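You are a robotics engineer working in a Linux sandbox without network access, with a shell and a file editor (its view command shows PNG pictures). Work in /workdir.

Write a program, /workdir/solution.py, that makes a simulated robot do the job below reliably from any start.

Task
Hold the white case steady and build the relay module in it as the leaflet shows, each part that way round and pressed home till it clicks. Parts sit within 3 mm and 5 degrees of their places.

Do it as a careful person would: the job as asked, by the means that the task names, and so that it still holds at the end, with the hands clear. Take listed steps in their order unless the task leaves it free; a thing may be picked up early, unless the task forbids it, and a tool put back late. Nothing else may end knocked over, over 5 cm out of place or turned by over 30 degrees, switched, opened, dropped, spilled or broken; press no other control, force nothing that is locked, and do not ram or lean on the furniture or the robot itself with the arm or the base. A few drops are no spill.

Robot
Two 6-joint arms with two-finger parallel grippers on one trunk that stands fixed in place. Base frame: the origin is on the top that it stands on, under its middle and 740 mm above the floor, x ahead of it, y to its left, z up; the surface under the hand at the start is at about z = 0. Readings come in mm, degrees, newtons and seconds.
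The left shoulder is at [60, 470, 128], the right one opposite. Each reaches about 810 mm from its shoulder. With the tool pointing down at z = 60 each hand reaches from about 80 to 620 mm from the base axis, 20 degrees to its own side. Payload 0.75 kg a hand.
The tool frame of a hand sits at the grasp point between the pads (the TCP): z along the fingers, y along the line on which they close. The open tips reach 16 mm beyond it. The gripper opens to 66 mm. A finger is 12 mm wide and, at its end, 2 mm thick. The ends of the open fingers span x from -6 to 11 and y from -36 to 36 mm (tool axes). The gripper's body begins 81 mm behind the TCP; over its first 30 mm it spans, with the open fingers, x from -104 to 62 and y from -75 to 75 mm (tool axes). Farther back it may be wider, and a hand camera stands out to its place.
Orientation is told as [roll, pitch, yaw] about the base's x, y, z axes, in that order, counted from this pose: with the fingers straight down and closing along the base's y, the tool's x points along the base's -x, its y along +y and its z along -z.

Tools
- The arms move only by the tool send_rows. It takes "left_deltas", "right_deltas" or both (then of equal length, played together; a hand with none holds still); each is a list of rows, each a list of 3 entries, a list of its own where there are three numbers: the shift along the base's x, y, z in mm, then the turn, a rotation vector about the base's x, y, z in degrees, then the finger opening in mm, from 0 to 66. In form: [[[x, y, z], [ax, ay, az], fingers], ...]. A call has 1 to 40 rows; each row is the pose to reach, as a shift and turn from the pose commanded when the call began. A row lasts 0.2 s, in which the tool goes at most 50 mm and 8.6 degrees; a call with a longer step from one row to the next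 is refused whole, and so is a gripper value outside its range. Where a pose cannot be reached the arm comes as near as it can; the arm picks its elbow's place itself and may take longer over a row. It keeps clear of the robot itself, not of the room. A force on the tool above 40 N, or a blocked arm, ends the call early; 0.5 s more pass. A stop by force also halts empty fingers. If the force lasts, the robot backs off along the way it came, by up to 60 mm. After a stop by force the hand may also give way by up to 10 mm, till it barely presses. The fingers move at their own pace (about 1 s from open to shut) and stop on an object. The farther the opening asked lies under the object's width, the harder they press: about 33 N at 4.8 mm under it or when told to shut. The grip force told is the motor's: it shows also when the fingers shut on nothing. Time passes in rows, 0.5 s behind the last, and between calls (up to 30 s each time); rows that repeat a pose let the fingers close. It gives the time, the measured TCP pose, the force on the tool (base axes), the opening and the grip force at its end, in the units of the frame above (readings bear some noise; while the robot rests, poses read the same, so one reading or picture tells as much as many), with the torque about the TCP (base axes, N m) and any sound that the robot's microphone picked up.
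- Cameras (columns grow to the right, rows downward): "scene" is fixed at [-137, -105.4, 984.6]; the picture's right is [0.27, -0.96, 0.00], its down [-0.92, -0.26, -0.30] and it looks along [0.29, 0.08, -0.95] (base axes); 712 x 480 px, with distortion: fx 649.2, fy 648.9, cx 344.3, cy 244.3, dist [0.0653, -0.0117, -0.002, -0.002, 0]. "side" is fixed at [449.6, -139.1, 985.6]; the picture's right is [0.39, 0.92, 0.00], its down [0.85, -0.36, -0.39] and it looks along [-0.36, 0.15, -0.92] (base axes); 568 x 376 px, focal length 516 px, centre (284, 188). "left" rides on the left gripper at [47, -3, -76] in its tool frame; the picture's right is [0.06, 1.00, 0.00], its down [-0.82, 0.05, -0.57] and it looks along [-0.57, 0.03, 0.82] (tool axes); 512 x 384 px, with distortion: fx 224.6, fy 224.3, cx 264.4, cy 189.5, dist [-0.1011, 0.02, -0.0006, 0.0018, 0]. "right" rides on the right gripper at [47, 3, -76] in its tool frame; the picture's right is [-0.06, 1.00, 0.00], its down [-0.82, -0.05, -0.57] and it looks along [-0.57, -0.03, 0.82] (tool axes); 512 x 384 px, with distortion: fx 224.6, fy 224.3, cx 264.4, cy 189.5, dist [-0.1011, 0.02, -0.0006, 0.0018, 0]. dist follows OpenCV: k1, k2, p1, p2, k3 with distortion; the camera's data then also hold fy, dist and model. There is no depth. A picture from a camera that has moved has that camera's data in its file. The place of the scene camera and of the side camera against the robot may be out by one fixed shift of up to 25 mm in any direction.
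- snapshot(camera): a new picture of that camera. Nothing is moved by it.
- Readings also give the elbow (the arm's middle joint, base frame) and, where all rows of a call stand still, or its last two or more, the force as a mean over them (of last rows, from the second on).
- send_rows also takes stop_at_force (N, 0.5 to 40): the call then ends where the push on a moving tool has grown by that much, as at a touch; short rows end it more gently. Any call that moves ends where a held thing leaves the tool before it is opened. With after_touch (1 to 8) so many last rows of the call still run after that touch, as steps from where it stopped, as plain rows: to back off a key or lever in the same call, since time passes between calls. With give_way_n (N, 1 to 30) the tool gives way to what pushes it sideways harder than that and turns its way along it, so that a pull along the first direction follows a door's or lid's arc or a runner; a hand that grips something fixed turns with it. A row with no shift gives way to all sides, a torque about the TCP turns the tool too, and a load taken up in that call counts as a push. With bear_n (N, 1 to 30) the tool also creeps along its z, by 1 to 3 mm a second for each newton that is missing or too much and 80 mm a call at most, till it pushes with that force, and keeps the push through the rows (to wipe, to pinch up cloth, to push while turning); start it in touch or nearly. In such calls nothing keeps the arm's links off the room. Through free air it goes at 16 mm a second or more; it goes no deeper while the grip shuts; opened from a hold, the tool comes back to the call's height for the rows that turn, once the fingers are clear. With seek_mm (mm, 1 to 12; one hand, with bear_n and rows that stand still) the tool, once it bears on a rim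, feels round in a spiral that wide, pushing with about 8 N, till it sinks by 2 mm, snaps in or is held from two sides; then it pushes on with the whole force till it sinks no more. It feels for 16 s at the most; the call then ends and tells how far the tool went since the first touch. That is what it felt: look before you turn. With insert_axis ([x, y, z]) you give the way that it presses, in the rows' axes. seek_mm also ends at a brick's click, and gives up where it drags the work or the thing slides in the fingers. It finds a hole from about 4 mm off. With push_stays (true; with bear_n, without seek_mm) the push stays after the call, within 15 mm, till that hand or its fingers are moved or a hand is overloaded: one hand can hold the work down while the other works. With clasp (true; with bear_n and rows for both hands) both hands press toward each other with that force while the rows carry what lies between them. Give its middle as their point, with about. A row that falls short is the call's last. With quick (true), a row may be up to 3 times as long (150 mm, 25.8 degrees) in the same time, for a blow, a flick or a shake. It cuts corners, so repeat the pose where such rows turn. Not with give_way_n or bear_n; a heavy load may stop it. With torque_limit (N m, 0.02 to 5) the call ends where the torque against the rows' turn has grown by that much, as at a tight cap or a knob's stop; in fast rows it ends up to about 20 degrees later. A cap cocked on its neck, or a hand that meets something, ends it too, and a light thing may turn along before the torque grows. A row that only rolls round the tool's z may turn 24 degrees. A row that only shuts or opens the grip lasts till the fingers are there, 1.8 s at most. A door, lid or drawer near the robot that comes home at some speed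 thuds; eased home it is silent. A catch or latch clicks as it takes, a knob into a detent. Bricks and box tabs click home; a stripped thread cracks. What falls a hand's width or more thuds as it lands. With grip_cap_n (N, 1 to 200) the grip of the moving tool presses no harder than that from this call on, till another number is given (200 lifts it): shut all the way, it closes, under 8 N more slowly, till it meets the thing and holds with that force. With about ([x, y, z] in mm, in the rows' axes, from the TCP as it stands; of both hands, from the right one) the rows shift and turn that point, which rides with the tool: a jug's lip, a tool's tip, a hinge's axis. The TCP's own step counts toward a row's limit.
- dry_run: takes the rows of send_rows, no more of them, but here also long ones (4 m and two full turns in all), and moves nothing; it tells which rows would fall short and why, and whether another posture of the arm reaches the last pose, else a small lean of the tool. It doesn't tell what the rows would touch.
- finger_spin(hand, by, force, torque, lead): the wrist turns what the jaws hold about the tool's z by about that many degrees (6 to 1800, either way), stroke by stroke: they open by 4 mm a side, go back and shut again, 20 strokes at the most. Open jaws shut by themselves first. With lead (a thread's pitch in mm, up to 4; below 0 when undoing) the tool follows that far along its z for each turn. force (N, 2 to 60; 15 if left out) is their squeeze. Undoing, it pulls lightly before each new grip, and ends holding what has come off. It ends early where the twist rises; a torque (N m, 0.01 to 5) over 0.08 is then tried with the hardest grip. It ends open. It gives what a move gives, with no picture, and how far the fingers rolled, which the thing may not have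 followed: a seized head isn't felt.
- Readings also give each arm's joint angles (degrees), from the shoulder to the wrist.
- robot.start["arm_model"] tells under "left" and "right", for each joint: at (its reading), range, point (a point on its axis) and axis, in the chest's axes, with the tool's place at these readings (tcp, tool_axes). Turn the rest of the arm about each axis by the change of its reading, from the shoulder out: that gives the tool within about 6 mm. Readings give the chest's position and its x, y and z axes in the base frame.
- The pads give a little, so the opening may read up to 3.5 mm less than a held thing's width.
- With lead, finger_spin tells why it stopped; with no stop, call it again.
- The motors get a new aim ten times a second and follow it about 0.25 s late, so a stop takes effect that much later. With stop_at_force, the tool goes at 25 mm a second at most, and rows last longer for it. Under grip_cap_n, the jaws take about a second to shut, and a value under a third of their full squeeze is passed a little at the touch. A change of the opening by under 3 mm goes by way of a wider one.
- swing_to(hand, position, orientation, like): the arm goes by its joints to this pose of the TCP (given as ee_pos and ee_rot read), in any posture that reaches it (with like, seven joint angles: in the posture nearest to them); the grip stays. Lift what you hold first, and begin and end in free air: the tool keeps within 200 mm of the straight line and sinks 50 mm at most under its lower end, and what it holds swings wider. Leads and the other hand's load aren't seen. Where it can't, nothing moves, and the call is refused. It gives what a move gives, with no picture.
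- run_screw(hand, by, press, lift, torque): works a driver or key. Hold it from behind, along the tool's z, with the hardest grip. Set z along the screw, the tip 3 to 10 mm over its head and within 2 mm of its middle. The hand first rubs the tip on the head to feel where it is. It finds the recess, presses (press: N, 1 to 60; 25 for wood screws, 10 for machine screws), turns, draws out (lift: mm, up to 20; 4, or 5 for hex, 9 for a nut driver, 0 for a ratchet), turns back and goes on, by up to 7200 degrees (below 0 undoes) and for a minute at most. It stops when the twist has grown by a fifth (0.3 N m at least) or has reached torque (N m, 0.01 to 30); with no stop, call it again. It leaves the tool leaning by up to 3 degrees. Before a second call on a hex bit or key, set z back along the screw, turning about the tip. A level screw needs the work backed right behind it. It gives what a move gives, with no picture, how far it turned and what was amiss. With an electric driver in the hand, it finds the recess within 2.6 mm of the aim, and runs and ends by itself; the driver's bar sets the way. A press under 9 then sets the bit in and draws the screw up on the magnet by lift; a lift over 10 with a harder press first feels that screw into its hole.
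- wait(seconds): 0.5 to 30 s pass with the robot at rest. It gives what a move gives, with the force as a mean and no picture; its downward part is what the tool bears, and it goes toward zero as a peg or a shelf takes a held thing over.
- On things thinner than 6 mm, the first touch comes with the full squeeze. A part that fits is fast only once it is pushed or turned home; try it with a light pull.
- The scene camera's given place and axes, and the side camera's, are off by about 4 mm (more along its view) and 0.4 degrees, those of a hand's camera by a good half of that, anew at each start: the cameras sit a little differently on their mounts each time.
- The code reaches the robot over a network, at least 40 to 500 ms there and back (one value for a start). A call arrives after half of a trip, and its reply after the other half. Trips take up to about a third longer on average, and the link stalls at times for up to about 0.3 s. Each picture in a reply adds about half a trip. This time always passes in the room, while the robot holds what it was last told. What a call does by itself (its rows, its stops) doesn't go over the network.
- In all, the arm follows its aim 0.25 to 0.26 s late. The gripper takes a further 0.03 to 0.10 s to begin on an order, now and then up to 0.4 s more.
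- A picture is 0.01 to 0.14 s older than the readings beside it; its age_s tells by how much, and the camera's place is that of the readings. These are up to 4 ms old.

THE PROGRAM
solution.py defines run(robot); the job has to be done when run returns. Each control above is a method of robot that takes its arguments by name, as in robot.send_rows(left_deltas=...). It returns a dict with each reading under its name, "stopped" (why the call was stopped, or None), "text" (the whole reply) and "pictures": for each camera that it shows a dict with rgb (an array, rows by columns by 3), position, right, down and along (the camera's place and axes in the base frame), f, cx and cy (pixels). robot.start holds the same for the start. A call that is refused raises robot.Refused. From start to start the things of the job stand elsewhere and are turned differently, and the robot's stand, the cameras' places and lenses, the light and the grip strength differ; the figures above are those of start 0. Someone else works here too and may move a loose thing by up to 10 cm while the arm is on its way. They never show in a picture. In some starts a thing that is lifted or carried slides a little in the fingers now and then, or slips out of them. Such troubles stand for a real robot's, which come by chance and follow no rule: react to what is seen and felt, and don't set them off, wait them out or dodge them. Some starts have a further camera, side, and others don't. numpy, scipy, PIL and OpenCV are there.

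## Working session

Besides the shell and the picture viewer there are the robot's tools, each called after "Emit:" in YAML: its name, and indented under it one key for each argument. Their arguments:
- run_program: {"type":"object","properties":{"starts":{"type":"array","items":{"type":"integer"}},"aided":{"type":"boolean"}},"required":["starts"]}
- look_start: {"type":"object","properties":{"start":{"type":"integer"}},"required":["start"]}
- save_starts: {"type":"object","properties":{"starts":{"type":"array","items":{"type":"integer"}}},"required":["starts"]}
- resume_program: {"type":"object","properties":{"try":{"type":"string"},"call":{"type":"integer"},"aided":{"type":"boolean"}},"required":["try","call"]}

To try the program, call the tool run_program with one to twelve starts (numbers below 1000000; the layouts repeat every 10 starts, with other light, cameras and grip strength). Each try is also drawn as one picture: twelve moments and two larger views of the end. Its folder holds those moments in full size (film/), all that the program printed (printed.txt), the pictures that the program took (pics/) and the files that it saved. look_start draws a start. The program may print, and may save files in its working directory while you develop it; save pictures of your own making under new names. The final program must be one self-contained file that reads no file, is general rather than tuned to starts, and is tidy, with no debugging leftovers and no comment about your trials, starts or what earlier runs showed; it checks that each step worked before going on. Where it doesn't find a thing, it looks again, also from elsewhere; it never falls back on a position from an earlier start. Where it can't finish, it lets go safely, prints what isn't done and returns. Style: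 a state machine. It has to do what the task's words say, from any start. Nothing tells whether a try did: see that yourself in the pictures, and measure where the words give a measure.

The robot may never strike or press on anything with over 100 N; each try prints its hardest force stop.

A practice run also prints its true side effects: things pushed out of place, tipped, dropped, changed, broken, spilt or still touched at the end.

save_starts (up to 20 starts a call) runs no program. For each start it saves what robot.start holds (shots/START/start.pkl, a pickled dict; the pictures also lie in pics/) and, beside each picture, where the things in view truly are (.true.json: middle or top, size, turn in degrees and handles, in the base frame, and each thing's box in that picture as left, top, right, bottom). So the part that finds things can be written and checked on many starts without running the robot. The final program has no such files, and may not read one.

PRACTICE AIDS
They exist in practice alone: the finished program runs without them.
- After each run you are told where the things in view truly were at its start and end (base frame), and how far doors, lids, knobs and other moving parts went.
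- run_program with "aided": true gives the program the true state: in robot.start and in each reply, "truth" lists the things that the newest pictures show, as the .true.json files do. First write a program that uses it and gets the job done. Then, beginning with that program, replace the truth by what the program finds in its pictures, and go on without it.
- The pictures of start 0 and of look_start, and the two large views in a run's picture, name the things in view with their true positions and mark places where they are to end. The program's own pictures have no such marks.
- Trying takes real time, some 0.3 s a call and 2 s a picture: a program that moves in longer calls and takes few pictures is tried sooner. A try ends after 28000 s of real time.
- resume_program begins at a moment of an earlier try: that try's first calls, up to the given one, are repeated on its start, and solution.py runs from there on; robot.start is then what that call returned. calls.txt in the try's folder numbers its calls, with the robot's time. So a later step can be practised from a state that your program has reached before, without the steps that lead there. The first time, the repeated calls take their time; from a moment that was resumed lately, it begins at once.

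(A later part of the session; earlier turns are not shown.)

```bash
cd /workdir/runs; grep -v "^   see\|^   rate" 046_start78/trace.txt | sed -n '/PRESS front left/,$p' | grep -v "fall short" | cut -c1-150 | awk '!/offset/ || (NR<400)' | head -150
```

```text
CK 392 (392) PRESS front left plug 1094s
  offset 392 11.5 [-0.4  0.   0.3] [-0.   0.1 -0. ] F [ 1.4  6.2 -2.7] case [169.9  -7.5  -1.6] -92.5 [-1.2  2.   2.2]
  offset 394 7.4 [-1.5  0.   0.2] [-0.1  0.5 -0. ] F [-2.1  1.7  2. ] case [169.4  -7.3  -1.3] -92.4 [0.5 0.7 3.2]
  offset 394 7.4 [-1.5  0.   0.2] [-0.1  0.5 -0. ] F [-2.1  1.7  2. ] case [169.4  -7.3  -1.3] -92.4 [0.5 0.7 3.2]
  offset 396 6.4 [-0.4  0.  -0.5] [-0.  0. -0.] F [-7.2 -3.4 -2.4] case [170.7  -7.7  -1.4] -92.2 [ 7.8  1.6 -1.1]
  offset 398 6.2 [-0.2  0.  -0.5] [-0.1 -0.2  0.2] F [-10.8   0.8   1. ] case [170.9  -7.7  -1.6] -92.2 [ 8.5 -0.5 -1.6]
  offset 400 0.1 [-0.1  0.  -0.4] [ 0.2 -0.1 -0.4] F [-12.3   3.    1.6] case [167.6  -7.7  -1.7] -91.6 [13.6 -0.4  0.3]
  offset 402 -0.3 [-0.2  0.  -0.7] [ 0.6  0.  -0. ] F [-15.7  -1.8   2.6] case [170.5  -8.3  -1.3] -91.7 [17.   0.2 -1.1]
  offset 404 -0.4 [-0.3  0.  -0.7] [0.6 0.1 0.1] F [-19.6   2.7   4.1] case [170.7  -8.5  -1.3] -91.4 [18.2  0.9  0.7]
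PRESS: the plug 1 did not click home
CK 408 (408) RECOVER front left plug 1147s
  offset 409 -0.4 [ 0.1  0.  -0.3] [0.7 0.3 0.1] F [ 0.9 11.1  1.1] case [171.7  -8.   -1.3] -90.8 [-1.2 -1.1 -1. ]
  offset 409 -0.4 [ 0.1  0.  -0.3] [0.7 0.3 0.1] F [ 0.9 11.1  1.1] case [171.7  -8.   -1.3] -90.8 [-1.2 -1.1 -1. ]
  ! 412 ['heard: pop']
CK 414 (414) CHOOSE front left plug 1165s
  plan 5 take 11 plug 1 y90p-6 hold 13 y0p-54 x (-89.3, 0)
CK 414 (414) HOLD front left plug 1165s
CK 431 (431) PICK front left plug 1206s
CK 431 (431) ALIGN front left plug 1206s
  offset 435 17.5 [ 1.7  0.  -3.7] [ 0.2 -0.8  0.6] F [-0.4  2.6  3.7] case [167.9  -9.3  -1.9] -93.2 [-1.1  1.2  6.3]
  offset 439 10.3 [-0.8  0.   0. ] [ 0.2  0.1 -0.2] F [0.5 5.4 2.3] case [167.8  -9.5  -1.5] -93.3 [0.3 0.5 6.2]
  offset 442 11.4 [-0.3  0.  -0.3] [ 0.1 -0.  -0.2] F [-0.2  7.5 -0.4] case [167.8  -9.6  -1.5] -93.3 [-0.5  0.8  6.5]
CK 442 (442) PRESS front left plug 1243s
  offset 442 11.4 [-0.3  0.  -0.3] [ 0.1 -0.  -0.2] F [-0.2  7.5 -0.4] case [167.8  -9.6  -1.5] -93.3 [-0.5  0.8  6.5]
  offset 444 7.3 [ 0.1  0.  -0.2] [-0.2 -0.1 -0.3] F [-1.2 10.6 -1.7] case [167.6 -10.   -1.9] -93.1 [0.6 1.  6.1]
  offset 444 7.3 [ 0.1  0.  -0.2] [-0.2 -0.1 -0.3] F [-1.2 10.6 -1.7] case [167.6 -10.   -1.9] -93.1 [0.6 1.  6.1]
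  offset 446 5.8 [-0.   0.  -0.3] [-0.1  0.   0.2] F [-7.2  4.3  3. ] case [167.8 -10.   -1.7] -93.2 [6.2 2.6 2. ]
  offset 448 4.0 [ 0.   0.  -0.3] [-0.  -0.  -0.2] F [-10.6   2.6   2.3] case [166.5  -9.8  -1.9] -92.8 [ 9.5 -2.2  0.9]
  ! 449 ['heard: snap']
  offset 450 -0.6 [-0.1  0.  -0.5] [ 0.1  0.2 -0.4] F [-11.6   4.1   3.9] case [167.5 -10.4  -1.4] -92.6 [13.4  3.3  2.4]
CK 452 (452) RELEASE front left plug 1279s
CK 455 (455) CHOOSE front left plug 1288s
  plan 15 take 15 hood y0p-18 hold 16 y180p-45 x (89.3, 0)
CK 455 (455) HOLD hood 1288s
CK 467 (467) PICK hood 1325s
CK 474 (474) PRESS hood 1360s
  offset 474 -0.1 [0.1 0.1 0. ] [0. 0. 0.] F [ 0.1 -0.6  7.2] case [168.  -10.8  -0.3] -92.5 [0.7 0.8 4.4]
  offset 475 -0.3 [ 0.2 -0.   0. ] [ 0.  -0.1  0.1] F [ 0.7 -1.1 16.7] case [168.  -10.8  -0.3] -92.5 [0.5 2.  4.3]
  offset 476 -0.2 [ 0.3 -0.1  0. ] [-0.  -0.2  0. ] F [ 1.3 -4.1 19.2] case [168.  -10.8  -0.3] -92.5 [0.6 0.3 4. ]
CK 477 (477) RELEASE hood 1372s
CK 481 (481) CHOOSE hood 1387s
  plan 16 take 16 display y180p-0 hold 16 y0p-50 x (-89.3, 0)
CK 481 (481) HOLD display 1387s
CK 496 (496) PICK display 1425s
CK 506 (506) PRESS display 1464s
  offset 506 0.1 [0.1 0.  0. ] [ 0.  -0.1  0. ] F [-0.9 -1.2 -2. ] case [166.7  -9.2  -0.6] -92.7 [-0.2 -0.2  0.1]
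  offset 507 -0.2 [-0. -0.  0.] [-0.1 -0.   0. ] F [ 1.3  5.3 13.9] case [166.7  -9.2  -0.6] -92.7 [ 0.8 -1.7  0.4]
  offset 508 -0.2 [-0. -0.  0.] [-0.1  0.1  0.1] F [ 1.2  6.5 18.6] case [166.7  -9.2  -0.6] -92.7 [ 0.4 -0.5 -0.7]
CK 509 (509) RELEASE display 1479s
CK 513 (513) CHOOSE display 1494s
CK 514 (514) MAKE_ROOM front right plug 1503s
 chart [ 0.4  0.4  0.2  0.3  0.6  3.2  0.  -0.2  0.6 -0.5  2.4 -0.8] [-13.9   6.5  -4.7] [('tray', 228, -252, -87), ('case', 199, -6, -81), ('leaflet'
CK 537 (537) CHOOSE front right plug 1571s
  ! 539 ['every row is in reach']
  ! 541 ['every row is in reach']
  ! 543 ['every row is in reach']
  ! 544 ['every row is in reach']
  ! 547 ['every row is in reach']
  ! 548 ['every row is in reach']
  ! 553 ['every row is in reach']
  ! 556 ['every row is in reach']
  ! 557 ['every row is in reach']
  ! 568 ['every row is in reach']
  ! 569 ['every row is in reach']
  ! 570 ['every row is in reach']
  ! 571 ['every row is in reach']
CK 571 (571) RELAY front right plug 1584s
CK 588 (588) CHOOSE front right plug 1624s
  plan 9 take 9 plug 2 y90p-30 hold 16 y180p-45 x (89.3, 0)
CK 588 (588) HOLD front right plug 1624s
CK 598 (598) PICK front right plug 1642s
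CK 609 (609) ALIGN front right plug 1685s
  offset 613 16.8 [ 0.4  0.  -0.9] [-0.1  0.  -0. ] F [ 0.2 -1.9  3. ] case [197.7  -5.9   0.1] -81.4 [ 0.1  0.1 -4.2]
  offset 617 11.4 [ 0.4  0.  -0.6] [ 0.1 -0.   0.1] F [ -0.6 -11.8  -3.2] case [198.3  -5.7   0. ] -81.2 [ 0.6  0.4 -3.4]
  offset 618 12.1 [ 0.3  0.  -0.6] [ 0.1  0.1 -0.2] F [ -0.6 -11.8  -3.2] case [198.7  -5.4  -0.2] -80.9 [ 0.6  0.4 -3.4]
CK 618 (618) PRESS front right plug 1717s
  offset 618 12.1 [ 0.3  0.  -0.6] [ 0.1  0.1 -0.2] F [ -0.6 -11.8  -3.2] case [198.7  -5.4  -0.2] -80.9 [ 0.6  0.4 -3.4]
  offset 620 7.7 [-1.   0.  -1.9] [ 0.1  0.2 -0.5] F [ -1.9 -15.8  -2.1] case [198.8  -5.   -0. ] -80.8 [ 0.8  1.3 -3.9]
  offset 620 7.7 [-1.   0.  -1.9] [ 0.1  0.2 -0.5] F [ -1.9 -15.8  -2.1] case [198.8  -5.   -0. ] -80.8 [ 0.8  1.3 -3.9]
  offset 622 6.0 [-0.5  0.   0.4] [ 0.1 -0.   0.1] F [-6.2 -0.8 -5.2] case [198.9  -5.2   0.1] -81.5 [ 7.3  2.9 -0.3]
  offset 624 5.5 [-0.1  0.   0.3] [-0.  -0.   0.3] F [-10.2 -16.1  -3.6] case [198.8  -4.9  -0.1] -81.7 [ 9.5  4.2 -2. ]
  offset 626 3.3 [0.3 0.  0.3] [ 0.  -0.2  0.7] F [-13.9 -17.   -0.8] case [197.4  -5.3  -0.4] -82.3 [12.6  4.2 -1.5]
  ! 627 ['heard: snap']
  offset 628 -0.7 [0.4 0.  0.3] [ 0.2 -0.2  0.2] F [-14.5 -19.3  -2.1] case [198.4  -5.   -0.8] -82.6 [17.7  4.4 -3.1]
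CK 630 (630) RELEASE front right plug 1759s
CK 633 (633) CHOOSE front right plug 1770s
  ! 634 ['every row is in reach']
  ! 635 ['every row is in reach']
  plan 0 take 4 plug 4 y-90p-12 hold 1 y180p-54 x (89.3, 0)
CK 638 (638) RELAY back right plug 1779s
RELAY: the plug 3 is not where it was
CK 646 (646) RECOVER back right plug 1815s
CK 652 (652) CHOOSE back right plug 1822s
  plan 0 take 4 plug 4 y-90p-12 hold 1 y180p-54 x (89.3, 0)
CK 652 (652) FIND back right plug 1822s
 chart [ 0.3  0.4  0.2  0.3  0.6  3.2  0.  -0.3  0.6 -0.5  2.3 -0.7] [-13.9   6.9  -5. ] [('tray', 228, -252, -87), ('case', 198, -6, -81), ('leaflet'
CK 657 (657) CHOOSE back right plug 1859s
  ! 659 ['every row is in reach']
  ! 660 ['every row is in reach']
  ! 661 ['every row is in reach']
  ! 662 ['every row is in reach']
  plan 0 take 4 plug 4 y-90p-12 hold 1 y180p-54 x (89.3, 0)
CK 662 (662) RELAY back right plug 1864s
CK 679 (679) CHOOSE back right plug 1903s
  plan 9 take 12 plug 3 y90p-18 hold 16 y180p-45 x (89.3, 0)
CK 679 (679) HOLD back right plug 1903s
CK 687 (687) PICK back right plug 1917s
CK 698 (698) ALIGN back right plug 1959s
  offset 702 15.2 [ 0.7  0.  -0.9] [ 0.3 -0.2  0.2] F [ 1.7 -2.3  3.7] case [196.7  -4.9  -0.8] -81.2 [0.6 0.1 2.2]
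  offset 706 11.4 [0.3 0.  1.1] [ 0.5 -0.4 -0.1] F [  8.9 -15.3  -1.5] case [196.5  -5.   -1. ] -81.3 [0.7 1.1 2.1]
  offset 710 11.4 [ 0.8  0.  -0.2] [ 0.4  0.1 -0.5] F [-8.  14.3 -0.6] case [196.4  -4.7  -1.1] -81.4 [0.9 0.  1.9]
  offset 714 10.5 [-1.3  0.  -1.6] [ 0.2  0.4 -0.4] F [-2.9  5.8 -2.1] case [196.4  -4.8  -1.2] -81.5 [0.4 0.3 2.4]
  offset 718 10.8 [-0.1  0.  -1.9] [ 0.4  0.1 -0.3] F [-0.3  0.9  0.1] case [196.4  -4.7  -0.9] -81.4 [0.8 0.5 2.7]
  offset 722 11.8 [1.1 0.  2.3] [ 0.2 -0.4  0. ] F [ 1.  -3.5  1. ] case [196.2  -5.   -0.9] -81.5 [1.2 0.2 2.5]
  offset 725 10.3 [-0.3  0.  -0.5] [ 0.  -0.1  0.1] F [-6.  10.  -0.5] case [196.3  -5.   -0.9] -81.5 [1.4 0.8 1.5]
CK 725 (725) PRESS back right plug 2048s
  offset 725 10.3 [-0.3  0.  -0.5] [ 0.  -0.1  0.1] F [-6.  10.  -0.5] case [196.3  -5.   -0.9] -81.5 [1.4 0.8 1.5]
  offset 727 7.8 [1.2 0.  0.5] [ 0.2 -0.2  0.2] F [ 11.4 -16.   -1.1] case [196.1  -4.8  -0.9] -81.4 [1.2 0.1 2.2]
  offset 727 7.8 [1.2 0.  0.5] [ 0.2 -0.2  0.2] F [ 11.4 -16.   -1.1] case [196.1  -4.8  -0.9] -81.4 [1.2 0.1 2.2]
  offset 729 7.4 [1.1 0.  0.5] [ 0.3 -0.2  0. ] F [14.2 -9.3 -0.4] case [196.   -5.   -0.7] -81.3 [-4.  -3.8  2.1]
  offset 731 6.9 [0.5 0.  0.5] [ 0.2 -0.   0.2] F [ 19.  -12.5   0.7] case [195.8  -5.1  -0.6] -81.2 [-8.5 -1.8  0.8]
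  offset 733 2.1 [0.6 0.  0.3] [-0.  -0.  -0.6] F [17.2 -6.6 -0.9] case [196.4  -5.1  -0.6] -80.9 [-13.4  -4.8   1.9]
  offset 735 0.6 [0.3 0.  0.4] [-0.   0.2 -0.3] F [22.7 -5.7 -1.9] case [196.   -5.4  -0.3] -80.3 [-15.4  -6.3   2. ]
  offset 737 0.6 [0.3 0.  0.2] [ 0.   0.2 -0.7] F [27.  -8.  -0.3] case [194.6  -5.6  -0.5] -79.4 [-17.1  -5.3   0.7]
PRESS: the plug 3 did not click home
CK 741 (741) RECOVER back right plug 2096s
  offset 743 0.8 [0.5 0.  0.8] [ 0.2  0.2 -0.3] F [-1.3  2.  -4.2] case [194.5  -4.5   0.2] -79.3 [1.2 2.8 0.6]
  offset 743 0.8 [0.5 0.  0.8] [ 0.2  0.2 -0.3] F [-1.3  2.  -4.2] case [194.5  -4.5   0.2] -79.3 [1.2 2.8 0.6]
  ! 748 ['heard: pop']
CK 748 (748) CHOOSE back right plug 2123s
  plan 10 take 13 plug 3 y90p-18 hold 16 y180p-45 x (89.3, 0)
CK 748 (748) HOLD back right plug 2123s
  ! 749 ['heard: pop']
HOLD: the case is not where it was
CK 755 (755) RECOVER back right plug 2147s
  offset 757 100.0 [-333.3    0.   196.4] [ 10.6  14.4 126.4] F [ 2.3 -2.1  1.7] case [194.5  -4.5   0.2] -79.3 
CK 760 (760) CHOOSE back right plug 2154s
  plan 10 take 13 plug 3 y90p-18 hold 16 y180p-45 x (89.3, 0)
CK 760 (760) FIND back right plug 2154s
 chart [ 0.4  0.5  0.2  0.3  0.7  3.3  0.  -0.5  0.8 -0.6  2.3 -0.6] [-13.8   6.7  -4.9] [('tray', 228, -252, -87), ('case', 315, 61, -55), ('leaflet'
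CK 765 (765) CHOOSE back right plug 2172s
CK 765 (765) SET_DOWN back right plug 2172s
CK 774 (774) CHOOSE back right plug 2190s
CHOOSE: there is no room to put the hood in
CK 774 (774) RECOVER hood 2192s
CK 780 (780) CHOOSE hood 2196s
  plan 13 take 14 display y180p-30 hold 15 y0p-28 x (-89.3, 0)
CK 780 (780) HOLD display 2196s
HOLD: the case is not where it was
CK 783 (783) RECOVER display 2203s
```

```bash
cd /workdir; ls; wc -l src/*.py; ls runs | tail -15
```

```text
__pycache__
dev
old
pics
runs
shots
solution.py
src
start0
v
    90 src/a_geom.py
   106 src/b_solid.py
    94 src/c_models.py
   201 src/d_view.py
   143 src/d_wsearch.py
   237 src/e_kin.py
   252 src/f_arm.py
   148 src/g_things.py
   106 src/g_world.py
   322 src/h_job.py
   284 src/i_plan.py
   222 src/j_work.py
   258 src/k_job.py
  2463 total
043_start68
043_start69
044_start60
044_start65
045_start65
046_start70
046_start71
046_start72
046_start73
046_start74
046_start75
046_start76
046_start77
046_start78
046_start79
```

```bash
cd /workdir; cat src/k_job.py
```

```text
# ----------------------------------------------------------------------------
# The job, as a state machine.
# ----------------------------------------------------------------------------

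State = Enum('State', 'SURVEY FIND CHOOSE MAKE_ROOM RELAY SET_DOWN HOLD PICK ALIGN PRESS RELEASE RECOVER FINISH '
                      'GIVE_UP END')
TRIES_A_STEP = 10
REPEATS = 10


class Job(Worker):
    """Each state is a method that does its work, checks it, and returns the next state."""

    def __init__(self, robot):
        super().__init__(robot)
        self.state, self.step, self.plan, self.target = State.SURVEY, STEPS[0], Plan(), None
        self.done, self.pops_before = {}, {}
        self.tries = self.misfits = self.slides = self.relays = self.repeats = self.clicks_before = 0
        self.trouble = self.last_place = None

    def run(self):
        while self.state is not State.END:
            try:
                self.state = getattr(self, 'on_' + self.state.name.lower())()
            except Trouble as trouble:
                print(f'{self.state.name}: {trouble}')
                self.tries, self.trouble = self.tries + 1, trouble
                self.spurn(trouble)
                self.state = State.GIVE_UP if self.tries > TRIES_A_STEP + 4 else State.RECOVER
        undone = [step.name for step in STEPS if step.name not in self.done]
        undone += ['a part that came loose again'] * self.is_any_loose()
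        print('Not done: ' + ', '.join(undone) if undone else 'The module is built.')

    @property
    def part(self):
        return self.plan.take.thing

    def spurn(self, trouble):
        """Marks the grasps that have led to a trouble, so that the next plan prefers others."""
        if self.state in (State.ALIGN, State.PRESS) and (isinstance(trouble, Blocked) or self.misfits > 1):
            self.spurned += [self.plan.take.grasp, self.plan.hold.grasp]
        elif self.latest and (isinstance(trouble, Blocked) or self.tries > 1):
            self.spurned += [self.latest.grasp]
        self.latest = None

    def has_clicked(self):
        """Whether the part has clicked; a latch that lets go and takes again also clicks."""
        clicks, pops = self.link.clicks - self.clicks_before, self.link.pops - self.pops_before[self.step.name]
        return clicks > pops or (clicks > 0 and self.offset(self.step, self.part)[0] < 3)

    def is_any_loose(self):
        return self.link.clicks - self.link.pops < len(self.done)

    def next_step(self):
        """The leaflet's next step; but first any part within reach that may have come loose since it was pressed."""
        done, pops = STEPS[:len(self.done)], self.link.pops if self.is_any_loose() else 0
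        within_reach = list(itertools.dropwhile(lambda step: step.kind != 'hood', done)) or done[::-1]
        doubtful = [step for step in within_reach if self.pops_before[step.name] < pops]
        if doubtful and self.repeats < REPEATS and not self.loads():
            return doubtful[0]
        return next(iter(STEPS[len(done):]), None)

    def parts_for(self, step):
        """The parts that would do for a step."""
        part = self.done.get(step.name) or self.load(self.arms[step.hand]) or self.things.get(step.name)
        spare = [plug for plug in self.plugs if plug not in self.done.values()]
        return [part] if part else [plug for plug in spare if plug.host] or spare

    def remedy(self, step, parts, score):
        """A state that would make a tight step roomier, and its target; that is None where nothing would help."""
        room = self.room_for([step])
        if room < ENOUGH / (1 + self.slides) and self.slides < 4:
            alike = [other for other in STEPS if other.kind == step.kind and other.name not in self.done]
            if slide := self.roomier_place(alike or [step]) or self.roomier_place([step]):
                return State.MAKE_ROOM, slide
        if room <= (2 + self.relays) * score or parts[0].host is self.case:
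            return None, None
        relay = self.handier_place(step, parts, score) if self.relays < 4 else None
        score, parts = (relay[0].score, [relay[0].thing]) if relay else (score, parts)
        if step.kind == 'plug' and score < ENOUGH / 2 and self.slides < 6:
            for slide in filter(None, (self.way_clear(plug) for plug in parts if plug.host is None)):
                if slide[1].score > 2 * score:
                    return State.MAKE_ROOM, slide
        return State.RELAY, relay

    def follow_case(self):
        """The case's berth is where it stood at first, or where someone else has put it since."""
        here = self.case.pose().copy()
        if self.berth is None or (self.last_place is not None and norm((here - self.last_place)[:2, 3]) > 25):
            self.berth = here
        self.last_place = here

    def clear_hands(self):
        for arm in sorted(self.arms.values(), key=lambda arm: arm is self.holder):
            if arm is self.holder:
                self.free_case()
            self.rest(arm)

    def on_survey(self):
        for arm in self.arms.values():
            self.rest(arm)
            self.calibrate(arm)
        return State.FIND

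    def on_find(self):
        """Finds whatever has no known place."""
        self.clear_hands()
        views = self.overviews()
        if self.things['leaflet'].place is None and not self.find_leaflet(views):
            self.find_leaflet([self.look(arm) for arm in self.arms.values()])
        for kind in dict.fromkeys(thing.kind for thing in self.lost()):
            self.find([thing for thing in self.lost() if thing.kind == kind], views)
        board, rails = self.things['board'], self.things['rails']
        if rails.place is None:
            rails.put(None, above(board.pose(), -board.floor))
        return State.CHOOSE

    def on_choose(self):
        if self.tries > TRIES_A_STEP:
            return State.FINISH
        if self.lost():
            return State.FIND
        step = self.step = self.next_step()
        if step is None:
            return State.FINISH
        self.follow_case()
        parts = self.parts_for(step)
        self.plan = self.best_plan(step, parts)
        is_badly_held = self.misfits > 2 or self.plan.score < ENOUGH / 3
        if any(is_badly_held or part.host.hand != step.hand for part in self.loads()):
            return State.SET_DOWN
        if self.plan.score < ENOUGH and not isinstance(parts[0].host, Arm):
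            remedy, self.target = self.remedy(step, parts, self.plan.score)
            if self.target:
                return remedy
        if self.plan.take:
            return State.HOLD
        if step.name in self.done:
            self.pops_before[step.name] = self.link.pops
        self.case.astray, parts[0].root().astray = self.tries % 3 == 1, self.tries % 3 == 1 and not self.loads()
        raise Trouble(f'there is no room to put the {step.name} in')

    def on_make_room(self):
        place, hold = self.target
        self.clear_hands()
        self.slides += 1
        self.grasp(hold)
        self.last_place = None
        self.draw(hold, place)
        return State.CHOOSE

    def on_relay(self):
        pick, host, place = self.target
        self.clear_hands()
        self.pick(pick)
        self.relays += 1
        self.lay(pick.thing, host, place)
        return State.CHOOSE

    def on_set_down(self):
        """Lays a part that is badly held on the table, to take it afresh."""
        self.clear_hands()
        for part in self.loads():
            self.lay(part, *self.spare_place(part))
        self.misfits = 0
        return State.CHOOSE

    def on_hold(self):
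        if self.plan.hold is not self.hold:
            self.clear_hands()
            self.hold_case(self.plan.hold)
        return State.PICK

    def on_pick(self):
        step, part = self.step, self.part
        self.clicks_before, self.pops_before[step.name] = self.link.clicks, self.link.pops
        self.repeats += step.name in self.done
        if part.host is self.case:
            self.grasp(self.plan.take)
            part.put(self.arms[step.hand], inverse(self.arms[step.hand].pose) @ part.pose(self.arms[step.hand]))
            return State.PRESS
        if not isinstance(part.host, Arm):
            if step.hides_case:
                self.preview(step, self.plan.take.grasp)
            self.pick(self.plan.take)
        return State.ALIGN

    def on_align(self):
        self.line_up(self.step, self.part)
        return State.PRESS

    def on_press(self):
        step, part = self.step, self.part
        (self.press_sideways if step.is_sideways else self.press_down)(step, part, self.has_clicked)
        if not (self.has_clicked() or step.name in self.done):
            self.misfits += 1
            raise Trouble(f'the {part.name} did not click home')
        return State.RELEASE

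    def on_release(self):
        step, part, arm, is_new = self.step, self.part, self.part.host, self.step.name not in self.done
        part.put(self.case, step.home)
        self.done[step.name] = part
        self.tries = self.misfits = self.slides = self.relays = 0
        self.spurned = []
        self.let_go(arm, GRIPS[step.kind])
        if not self.looks_seated(arm, step, part) and is_new:
            print(f'the {part.name} does not seem to sit right')
            self.pops_before[step.name] = -1
        return State.CHOOSE

    def on_recover(self):
        """Takes stock after a trouble: what is still held, and what has to be looked for."""
        self.link.call('wait', seconds=1)
        for arm in self.arms.values():
            part = self.load(arm)
            if part and arm.gap < GRIPS[part.kind].width / 2:
                if self.is_near_home(self.step, part, 3):
                    part.put(self.case, self.step.short_of_home(self.offset(self.step, part)[0]))
                else:
                    part.fall()
            elif part and self.done.get(self.step.name) is part:
                return State.RELEASE
        for arm in self.arms.values():
            if arm is not self.holder:
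                self.retreat(arm, self.step)
        if self.hold and (self.times_spurned(self.hold.grasp) or not self.hold.grip.is_met_by(self.holder.gap)):
            self.clear_hands()
        if isinstance(self.trouble, Missing):
            thing = self.trouble.thing
            (thing.root() if self.tries % 2 or thing.host is self.case else thing).astray = True
        return State.CHOOSE

    def on_finish(self):
        if self.loads():
            return State.SET_DOWN
        self.clear_hands()
        if self.berth is None or self.case in self.lost() or not self.is_astray(self.case.pose()) or self.slides > 5:
            return State.END
        self.target = self.way_back()
        return State.MAKE_ROOM if self.target else State.END

    def on_give_up(self):
        """Lowers what a hand still holds until it touches, and takes both hands clear, as far as they will go."""
        for arm in self.arms.values():
            with suppress(Trouble):
                if self.load(arm):
                    arm.aim_at(above(arm.aim, -arm.pose[2, 3]), stop_at_force=10, free=False)
                    self.load(arm).fall()
            with suppress(Trouble):
                arm.grip(min(arm.gap + 14, OPEN))
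                self.leave(arm, STANDOFF)
                self.rest(arm)
        return State.END


def run(robot):
    Job(robot).run()
```

```bash
cd /workdir; cat src/j_work.py
```

```text
# ----------------------------------------------------------------------------
# The handwork: taking hold, lining up, pressing home and letting go.
# ----------------------------------------------------------------------------

DOWN_PUSHES, SEEK_PUSH = (6, 10, 14), 16


def squared(place, planned):
    """A place in the hand, as the pads correct it: centred between them, and flat on both."""
    x, _, z, _, pitch, _ = to_twist(inverse(PAD) @ place @ inverse(planned) @ PAD)
    return PAD @ shift(x, 0, z) @ turn(y=pitch) @ inverse(PAD) @ planned


class Worker(Planner):
    def sight(self, arm, thing, grasp):
        """Looks at a thing that the hand is about to grasp, and makes sure that it still lies there."""
        root, planned = thing.root(), thing.pose()
        self.go(arm, viewpoint(planned @ grasp))
        self.spot(self.look(arm), root)
        if norm(step_between(planned, thing.pose())) > 15:
            raise Moved(root)

    def grasp(self, option):
        """Shuts the fingers on a thing, by sight."""
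        arm, thing, grip, grasp = self.arms[option.hand], option.thing, option.grip, option.grasp
        self.latest = option
        self.sight(arm, thing, grasp)
        height = thing.shape.high[2] - grip.tips_z + 7
        arm.slide(above(thing.pose(arm) @ grasp, height), grip.opening)
        for _ in range(3):
            view, expected = self.look(arm), thing.pose(arm)
            self.track(view, thing.root(), NEAR, CLEAR_FIT)
            if thing.host:
                self.track(view, thing, STEADY)
            arm.settle(above(thing.pose(arm) @ grasp, height), 1.5, tries=2)
            if norm(step_between(expected, thing.pose(arm))[:3]) < 5:
                break
        arm.slide(above(thing.pose(arm) @ grasp, 1.0), speed=8)
        arm.settle(thing.pose(arm) @ grasp, 0.8, tries=3)
        arm.check(arm.grip(0))
        if not grip.is_met_by(arm.gap):
            self.let_go(arm, grip)
            raise Missing(thing)

    def let_go(self, arm, grip):
        arm.relax()
        arm.grip(grip.opening)
        arm.rise(STANDOFF)

    def hold_case(self, hold):
        self.grasp(hold)
        self.hold = hold

    def free_case(self):
        hold, self.hold = self.hold, None
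        if hold:
            self.let_go(self.arms[hold.hand], hold.grip)

    def draw(self, hold, place):
        """Draws a thing that the fingers hold over the table, and lets go of it."""
        arm, thing = self.arms[hold.hand], hold.thing
        grasp = inverse(thing.pose()) @ arm.pose
        goal = place @ grasp
        arm.slide(goal, speed=4, free=False)
        for _ in range(3):
            lag = step_between(arm.pose, goal) * [1, 1, 0, 0, 0, 1]
            arm.aim_at(stepped(arm.aim, 0.7 * lag), speed=3, rest=1, free=False)
        reached = arm.pose @ inverse(grasp)
        thing.put(None, upright(*reached[:2, 3], 0, yaw_of(reached)))
        self.let_go(arm, hold.grip)
        self.spot(self.look(arm), thing)

    def pick(self, take):
        arm, part = self.arms[take.hand], take.thing
        self.grasp(take)
        part.put(arm, squared(inverse(arm.pose) @ part.pose(arm), inverse(take.grasp)))
        arm.slide(above(arm.pose, 12), speed=5)
        self.leave(arm, STANDOFF - 12)
        self.watch(self.look(arm), part, JUST_TAKEN)

    def lay(self, part, host, place):
        """Sets a held part down, on the table or on another thing."""
        arm = part.host

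        def goal(height):
            return above((host.pose(arm) if host else np.eye(4)) @ place @ inverse(part.place), height)

        self.go(arm, goal(STANDOFF))
        view = self.look(arm)
        self.watch(view, part)
        if host:
            self.spot(view, host.root())
        arm.slide(goal(7))
        arm.settle(goal(6), 1.5, tries=2)
        arm.slide(goal(-2), speed=3, free=False)
        part.put(host, place)
        part.floor = 0.0
        self.let_go(arm, GRIPS[part.kind])

    def aligned(self, step, part, gap):
        """The tool's pose with the held part so far short of its home."""
        return above(self.case.pose(part.host), -0.6 * step.is_sideways) @ step.short_of_home(gap) @ inverse(part.place)

    def offset(self, step, part):
        """Where the held part is from its home: along the way in, across it, and turned."""
        error = step_between(step.home, inverse(self.case.pose(part.host)) @ part.pose())
        along = error[:3] @ step.axis
        return -along, error[:3] - along * step.axis, error[3:]

    def push_axis(self, step):
        return self.case.pose(self.arms[step.hand])[:3, :3] @ step.axis

    def preview(self, step, grasp):
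        """Sights the case with the empty hand, from where it will hold a part that hides it."""
        arm, before = self.arms[step.hand], step.short_of_home(step.depth + 3) @ grasp
        self.go(arm, above(self.case.pose() @ before, 40))
        self.spot(self.look(arm), self.case)
        arm.slide(above(self.case.pose(arm) @ before, 12))
        self.track(self.look(arm), self.case, NEAR)

    def keep_in_sight(self, step, part):
        """Follows the held part, and the case as far as the part leaves it in sight."""
        view = self.look(part.host)
        self.watch(view, part)
        if not step.hides_case:
            return self.track(view, self.case, STEADY)
        found = self.measure(view, self.case, STEADY)
        if found.count > 60 and found.support > GOOD_FIT:
            self.note(view, self.case, found, charted=False)

    def line_up(self, step, part):
        arm = part.host
        self.go(arm, above(self.aligned(step, part, step.depth + 8), 35))
        view, held = self.look(arm), part.place
        self.watch(view, part)
        if norm(step_between(held, part.place)) > 8:
            raise Trouble(f'the {part.name} has slid in the fingers')
        if not step.hides_case:
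            self.spot(view, self.case)
        self.close_in(step, part, 10)

    def close_in(self, step, part, speed):
        """Brings a held part to just before the rim of its place, by sight."""
        arm = part.host
        arm.slide(self.aligned(step, part, step.depth + 8), speed=speed)
        for tolerance in (0.7, 0.7, 0.7, 0.9, 0.9, 1.2, 1.2, 1.6):
            self.keep_in_sight(step, part)
            gap, across, turned = self.offset(step, part)
            if gap < step.depth + 4.5 and norm(across) < tolerance and norm(turned) < 1.5 * tolerance:
                return
            arm.settle(self.aligned(step, part, step.depth + 3), 0.5, self.push_axis(step), tries=3)
        raise Trouble(f'the {part.name} would not line up')

    def press_down(self, step, part, has_clicked):
        """Presses a part that is lined up; where it sits on a rim, the hand feels round for the way in."""
        arm, axis, is_out = part.host, self.push_axis(step), self.offset(step, part)[0] > 3
        if is_out:
            arm.slide(self.aligned(step, part, 1.0), speed=3, free=False)
        for push in DOWN_PUSHES:
            if has_clicked() or (push > DOWN_PUSHES[0] and self.offset(step, part)[0] > step.depth - 2):
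                break
            aim = arm.aim_to_push(self.aligned(step, part, 0), push * axis)
            arm.check(arm.aim_at(aim, speed=4, rest=1, free=False))
        if is_out and not has_clicked():
            arm.play([arm.aim] * 3, free=False, bear_n=SEEK_PUSH, seek_mm=4, insert_axis=axis.tolist())

    def enter(self, step, part):
        """Sets a plug's nose into its header; where it comes in too high or too low, draws it back and aims again."""
        for again in range(3):
            if again:
                self.close_in(step, part, 4)
            part.host.slide(self.aligned(step, part, 5.0), speed=3, free=False)
            self.keep_in_sight(step, part)
            gap, across, _ = self.offset(step, part)
            if gap < 5.5 or abs(across[2] + 0.4) < 1.6:
                break

    def press_sideways(self, step, part, has_clicked):
        """Pushes a plug in, ever harder, while the other hand pushes back as hard."""
        arm, holder = part.host, self.holder
        if self.offset(step, part)[0] > 6:
            self.enter(step, part)
        stand, first = holder.joints, self.case.pose(arm)
        for push in PLUG_PUSHES:
            gap, across, turned = self.offset(step, part)
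            is_off = norm(across) > 4 or norm(turned) > 6 or (gap > 5.5 and abs(across[2] + 0.3) > 2.5)
            if has_clicked() or is_off or norm(step_between(first, self.case.pose(arm))) > 18:
                break
            force = push * self.push_axis(step)
            self.link.ramp({arm: arm.aim_to_push(self.aligned(step, part, max(gap - 2, 0)), force + 0.7 * DOWN),
                            holder: holder.aim_to_stand(stand, -force, part.pose()[:3, 3])})
            self.keep_in_sight(step, part)
        self.link.ramp({arm: arm.aim_to_stand(arm.joints), holder: holder.aim_to_stand(holder.joints)}, speed=8)
        self.keep_in_sight(step, part)

    def looks_seated(self, arm, step, part):
        """Looks whether a part that was let go sits in its place."""
        view = self.look(arm)
        self.track(view, self.case, NEAR)
        found = self.measure(view, part, CLOSE)
        error = step_between(self.case.pose(arm) @ step.home, found.seen)
        return found.support < GOOD_FIT or (norm(error[:3]) < 3 and norm(error[3:]) < 5)

    def is_near_home(self, step, part, margin):
        if self.case.place is None or part.kind != step.kind:
            return False
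        gap, across, _ = self.offset(step, part)
        return -margin < gap < step.depth + margin / 2 and norm(across) < margin

    def retreat(self, arm, step):
        """Takes a hand away from whatever it touches; a part that has not gone home is drawn out again."""
        part = self.load(arm)
        arm.relax()
        if not part:
            arm.grip(min(arm.gap + 14, OPEN))
        elif self.is_near_home(step, part, 25):
            axis = (part.pose() @ inverse(step.home))[:3, :3] @ step.axis
            goal = shift(*axis * (self.offset(step, part)[0] - step.depth - 14)) @ arm.pose
            with suppress(Blocked):
                arm.slide(goal, speed=4, free=False)
                arm.settle(goal, 2.0, tries=3)
        self.leave(arm, min(STANDOFF, 130 - arm.pose[2, 3]))
```

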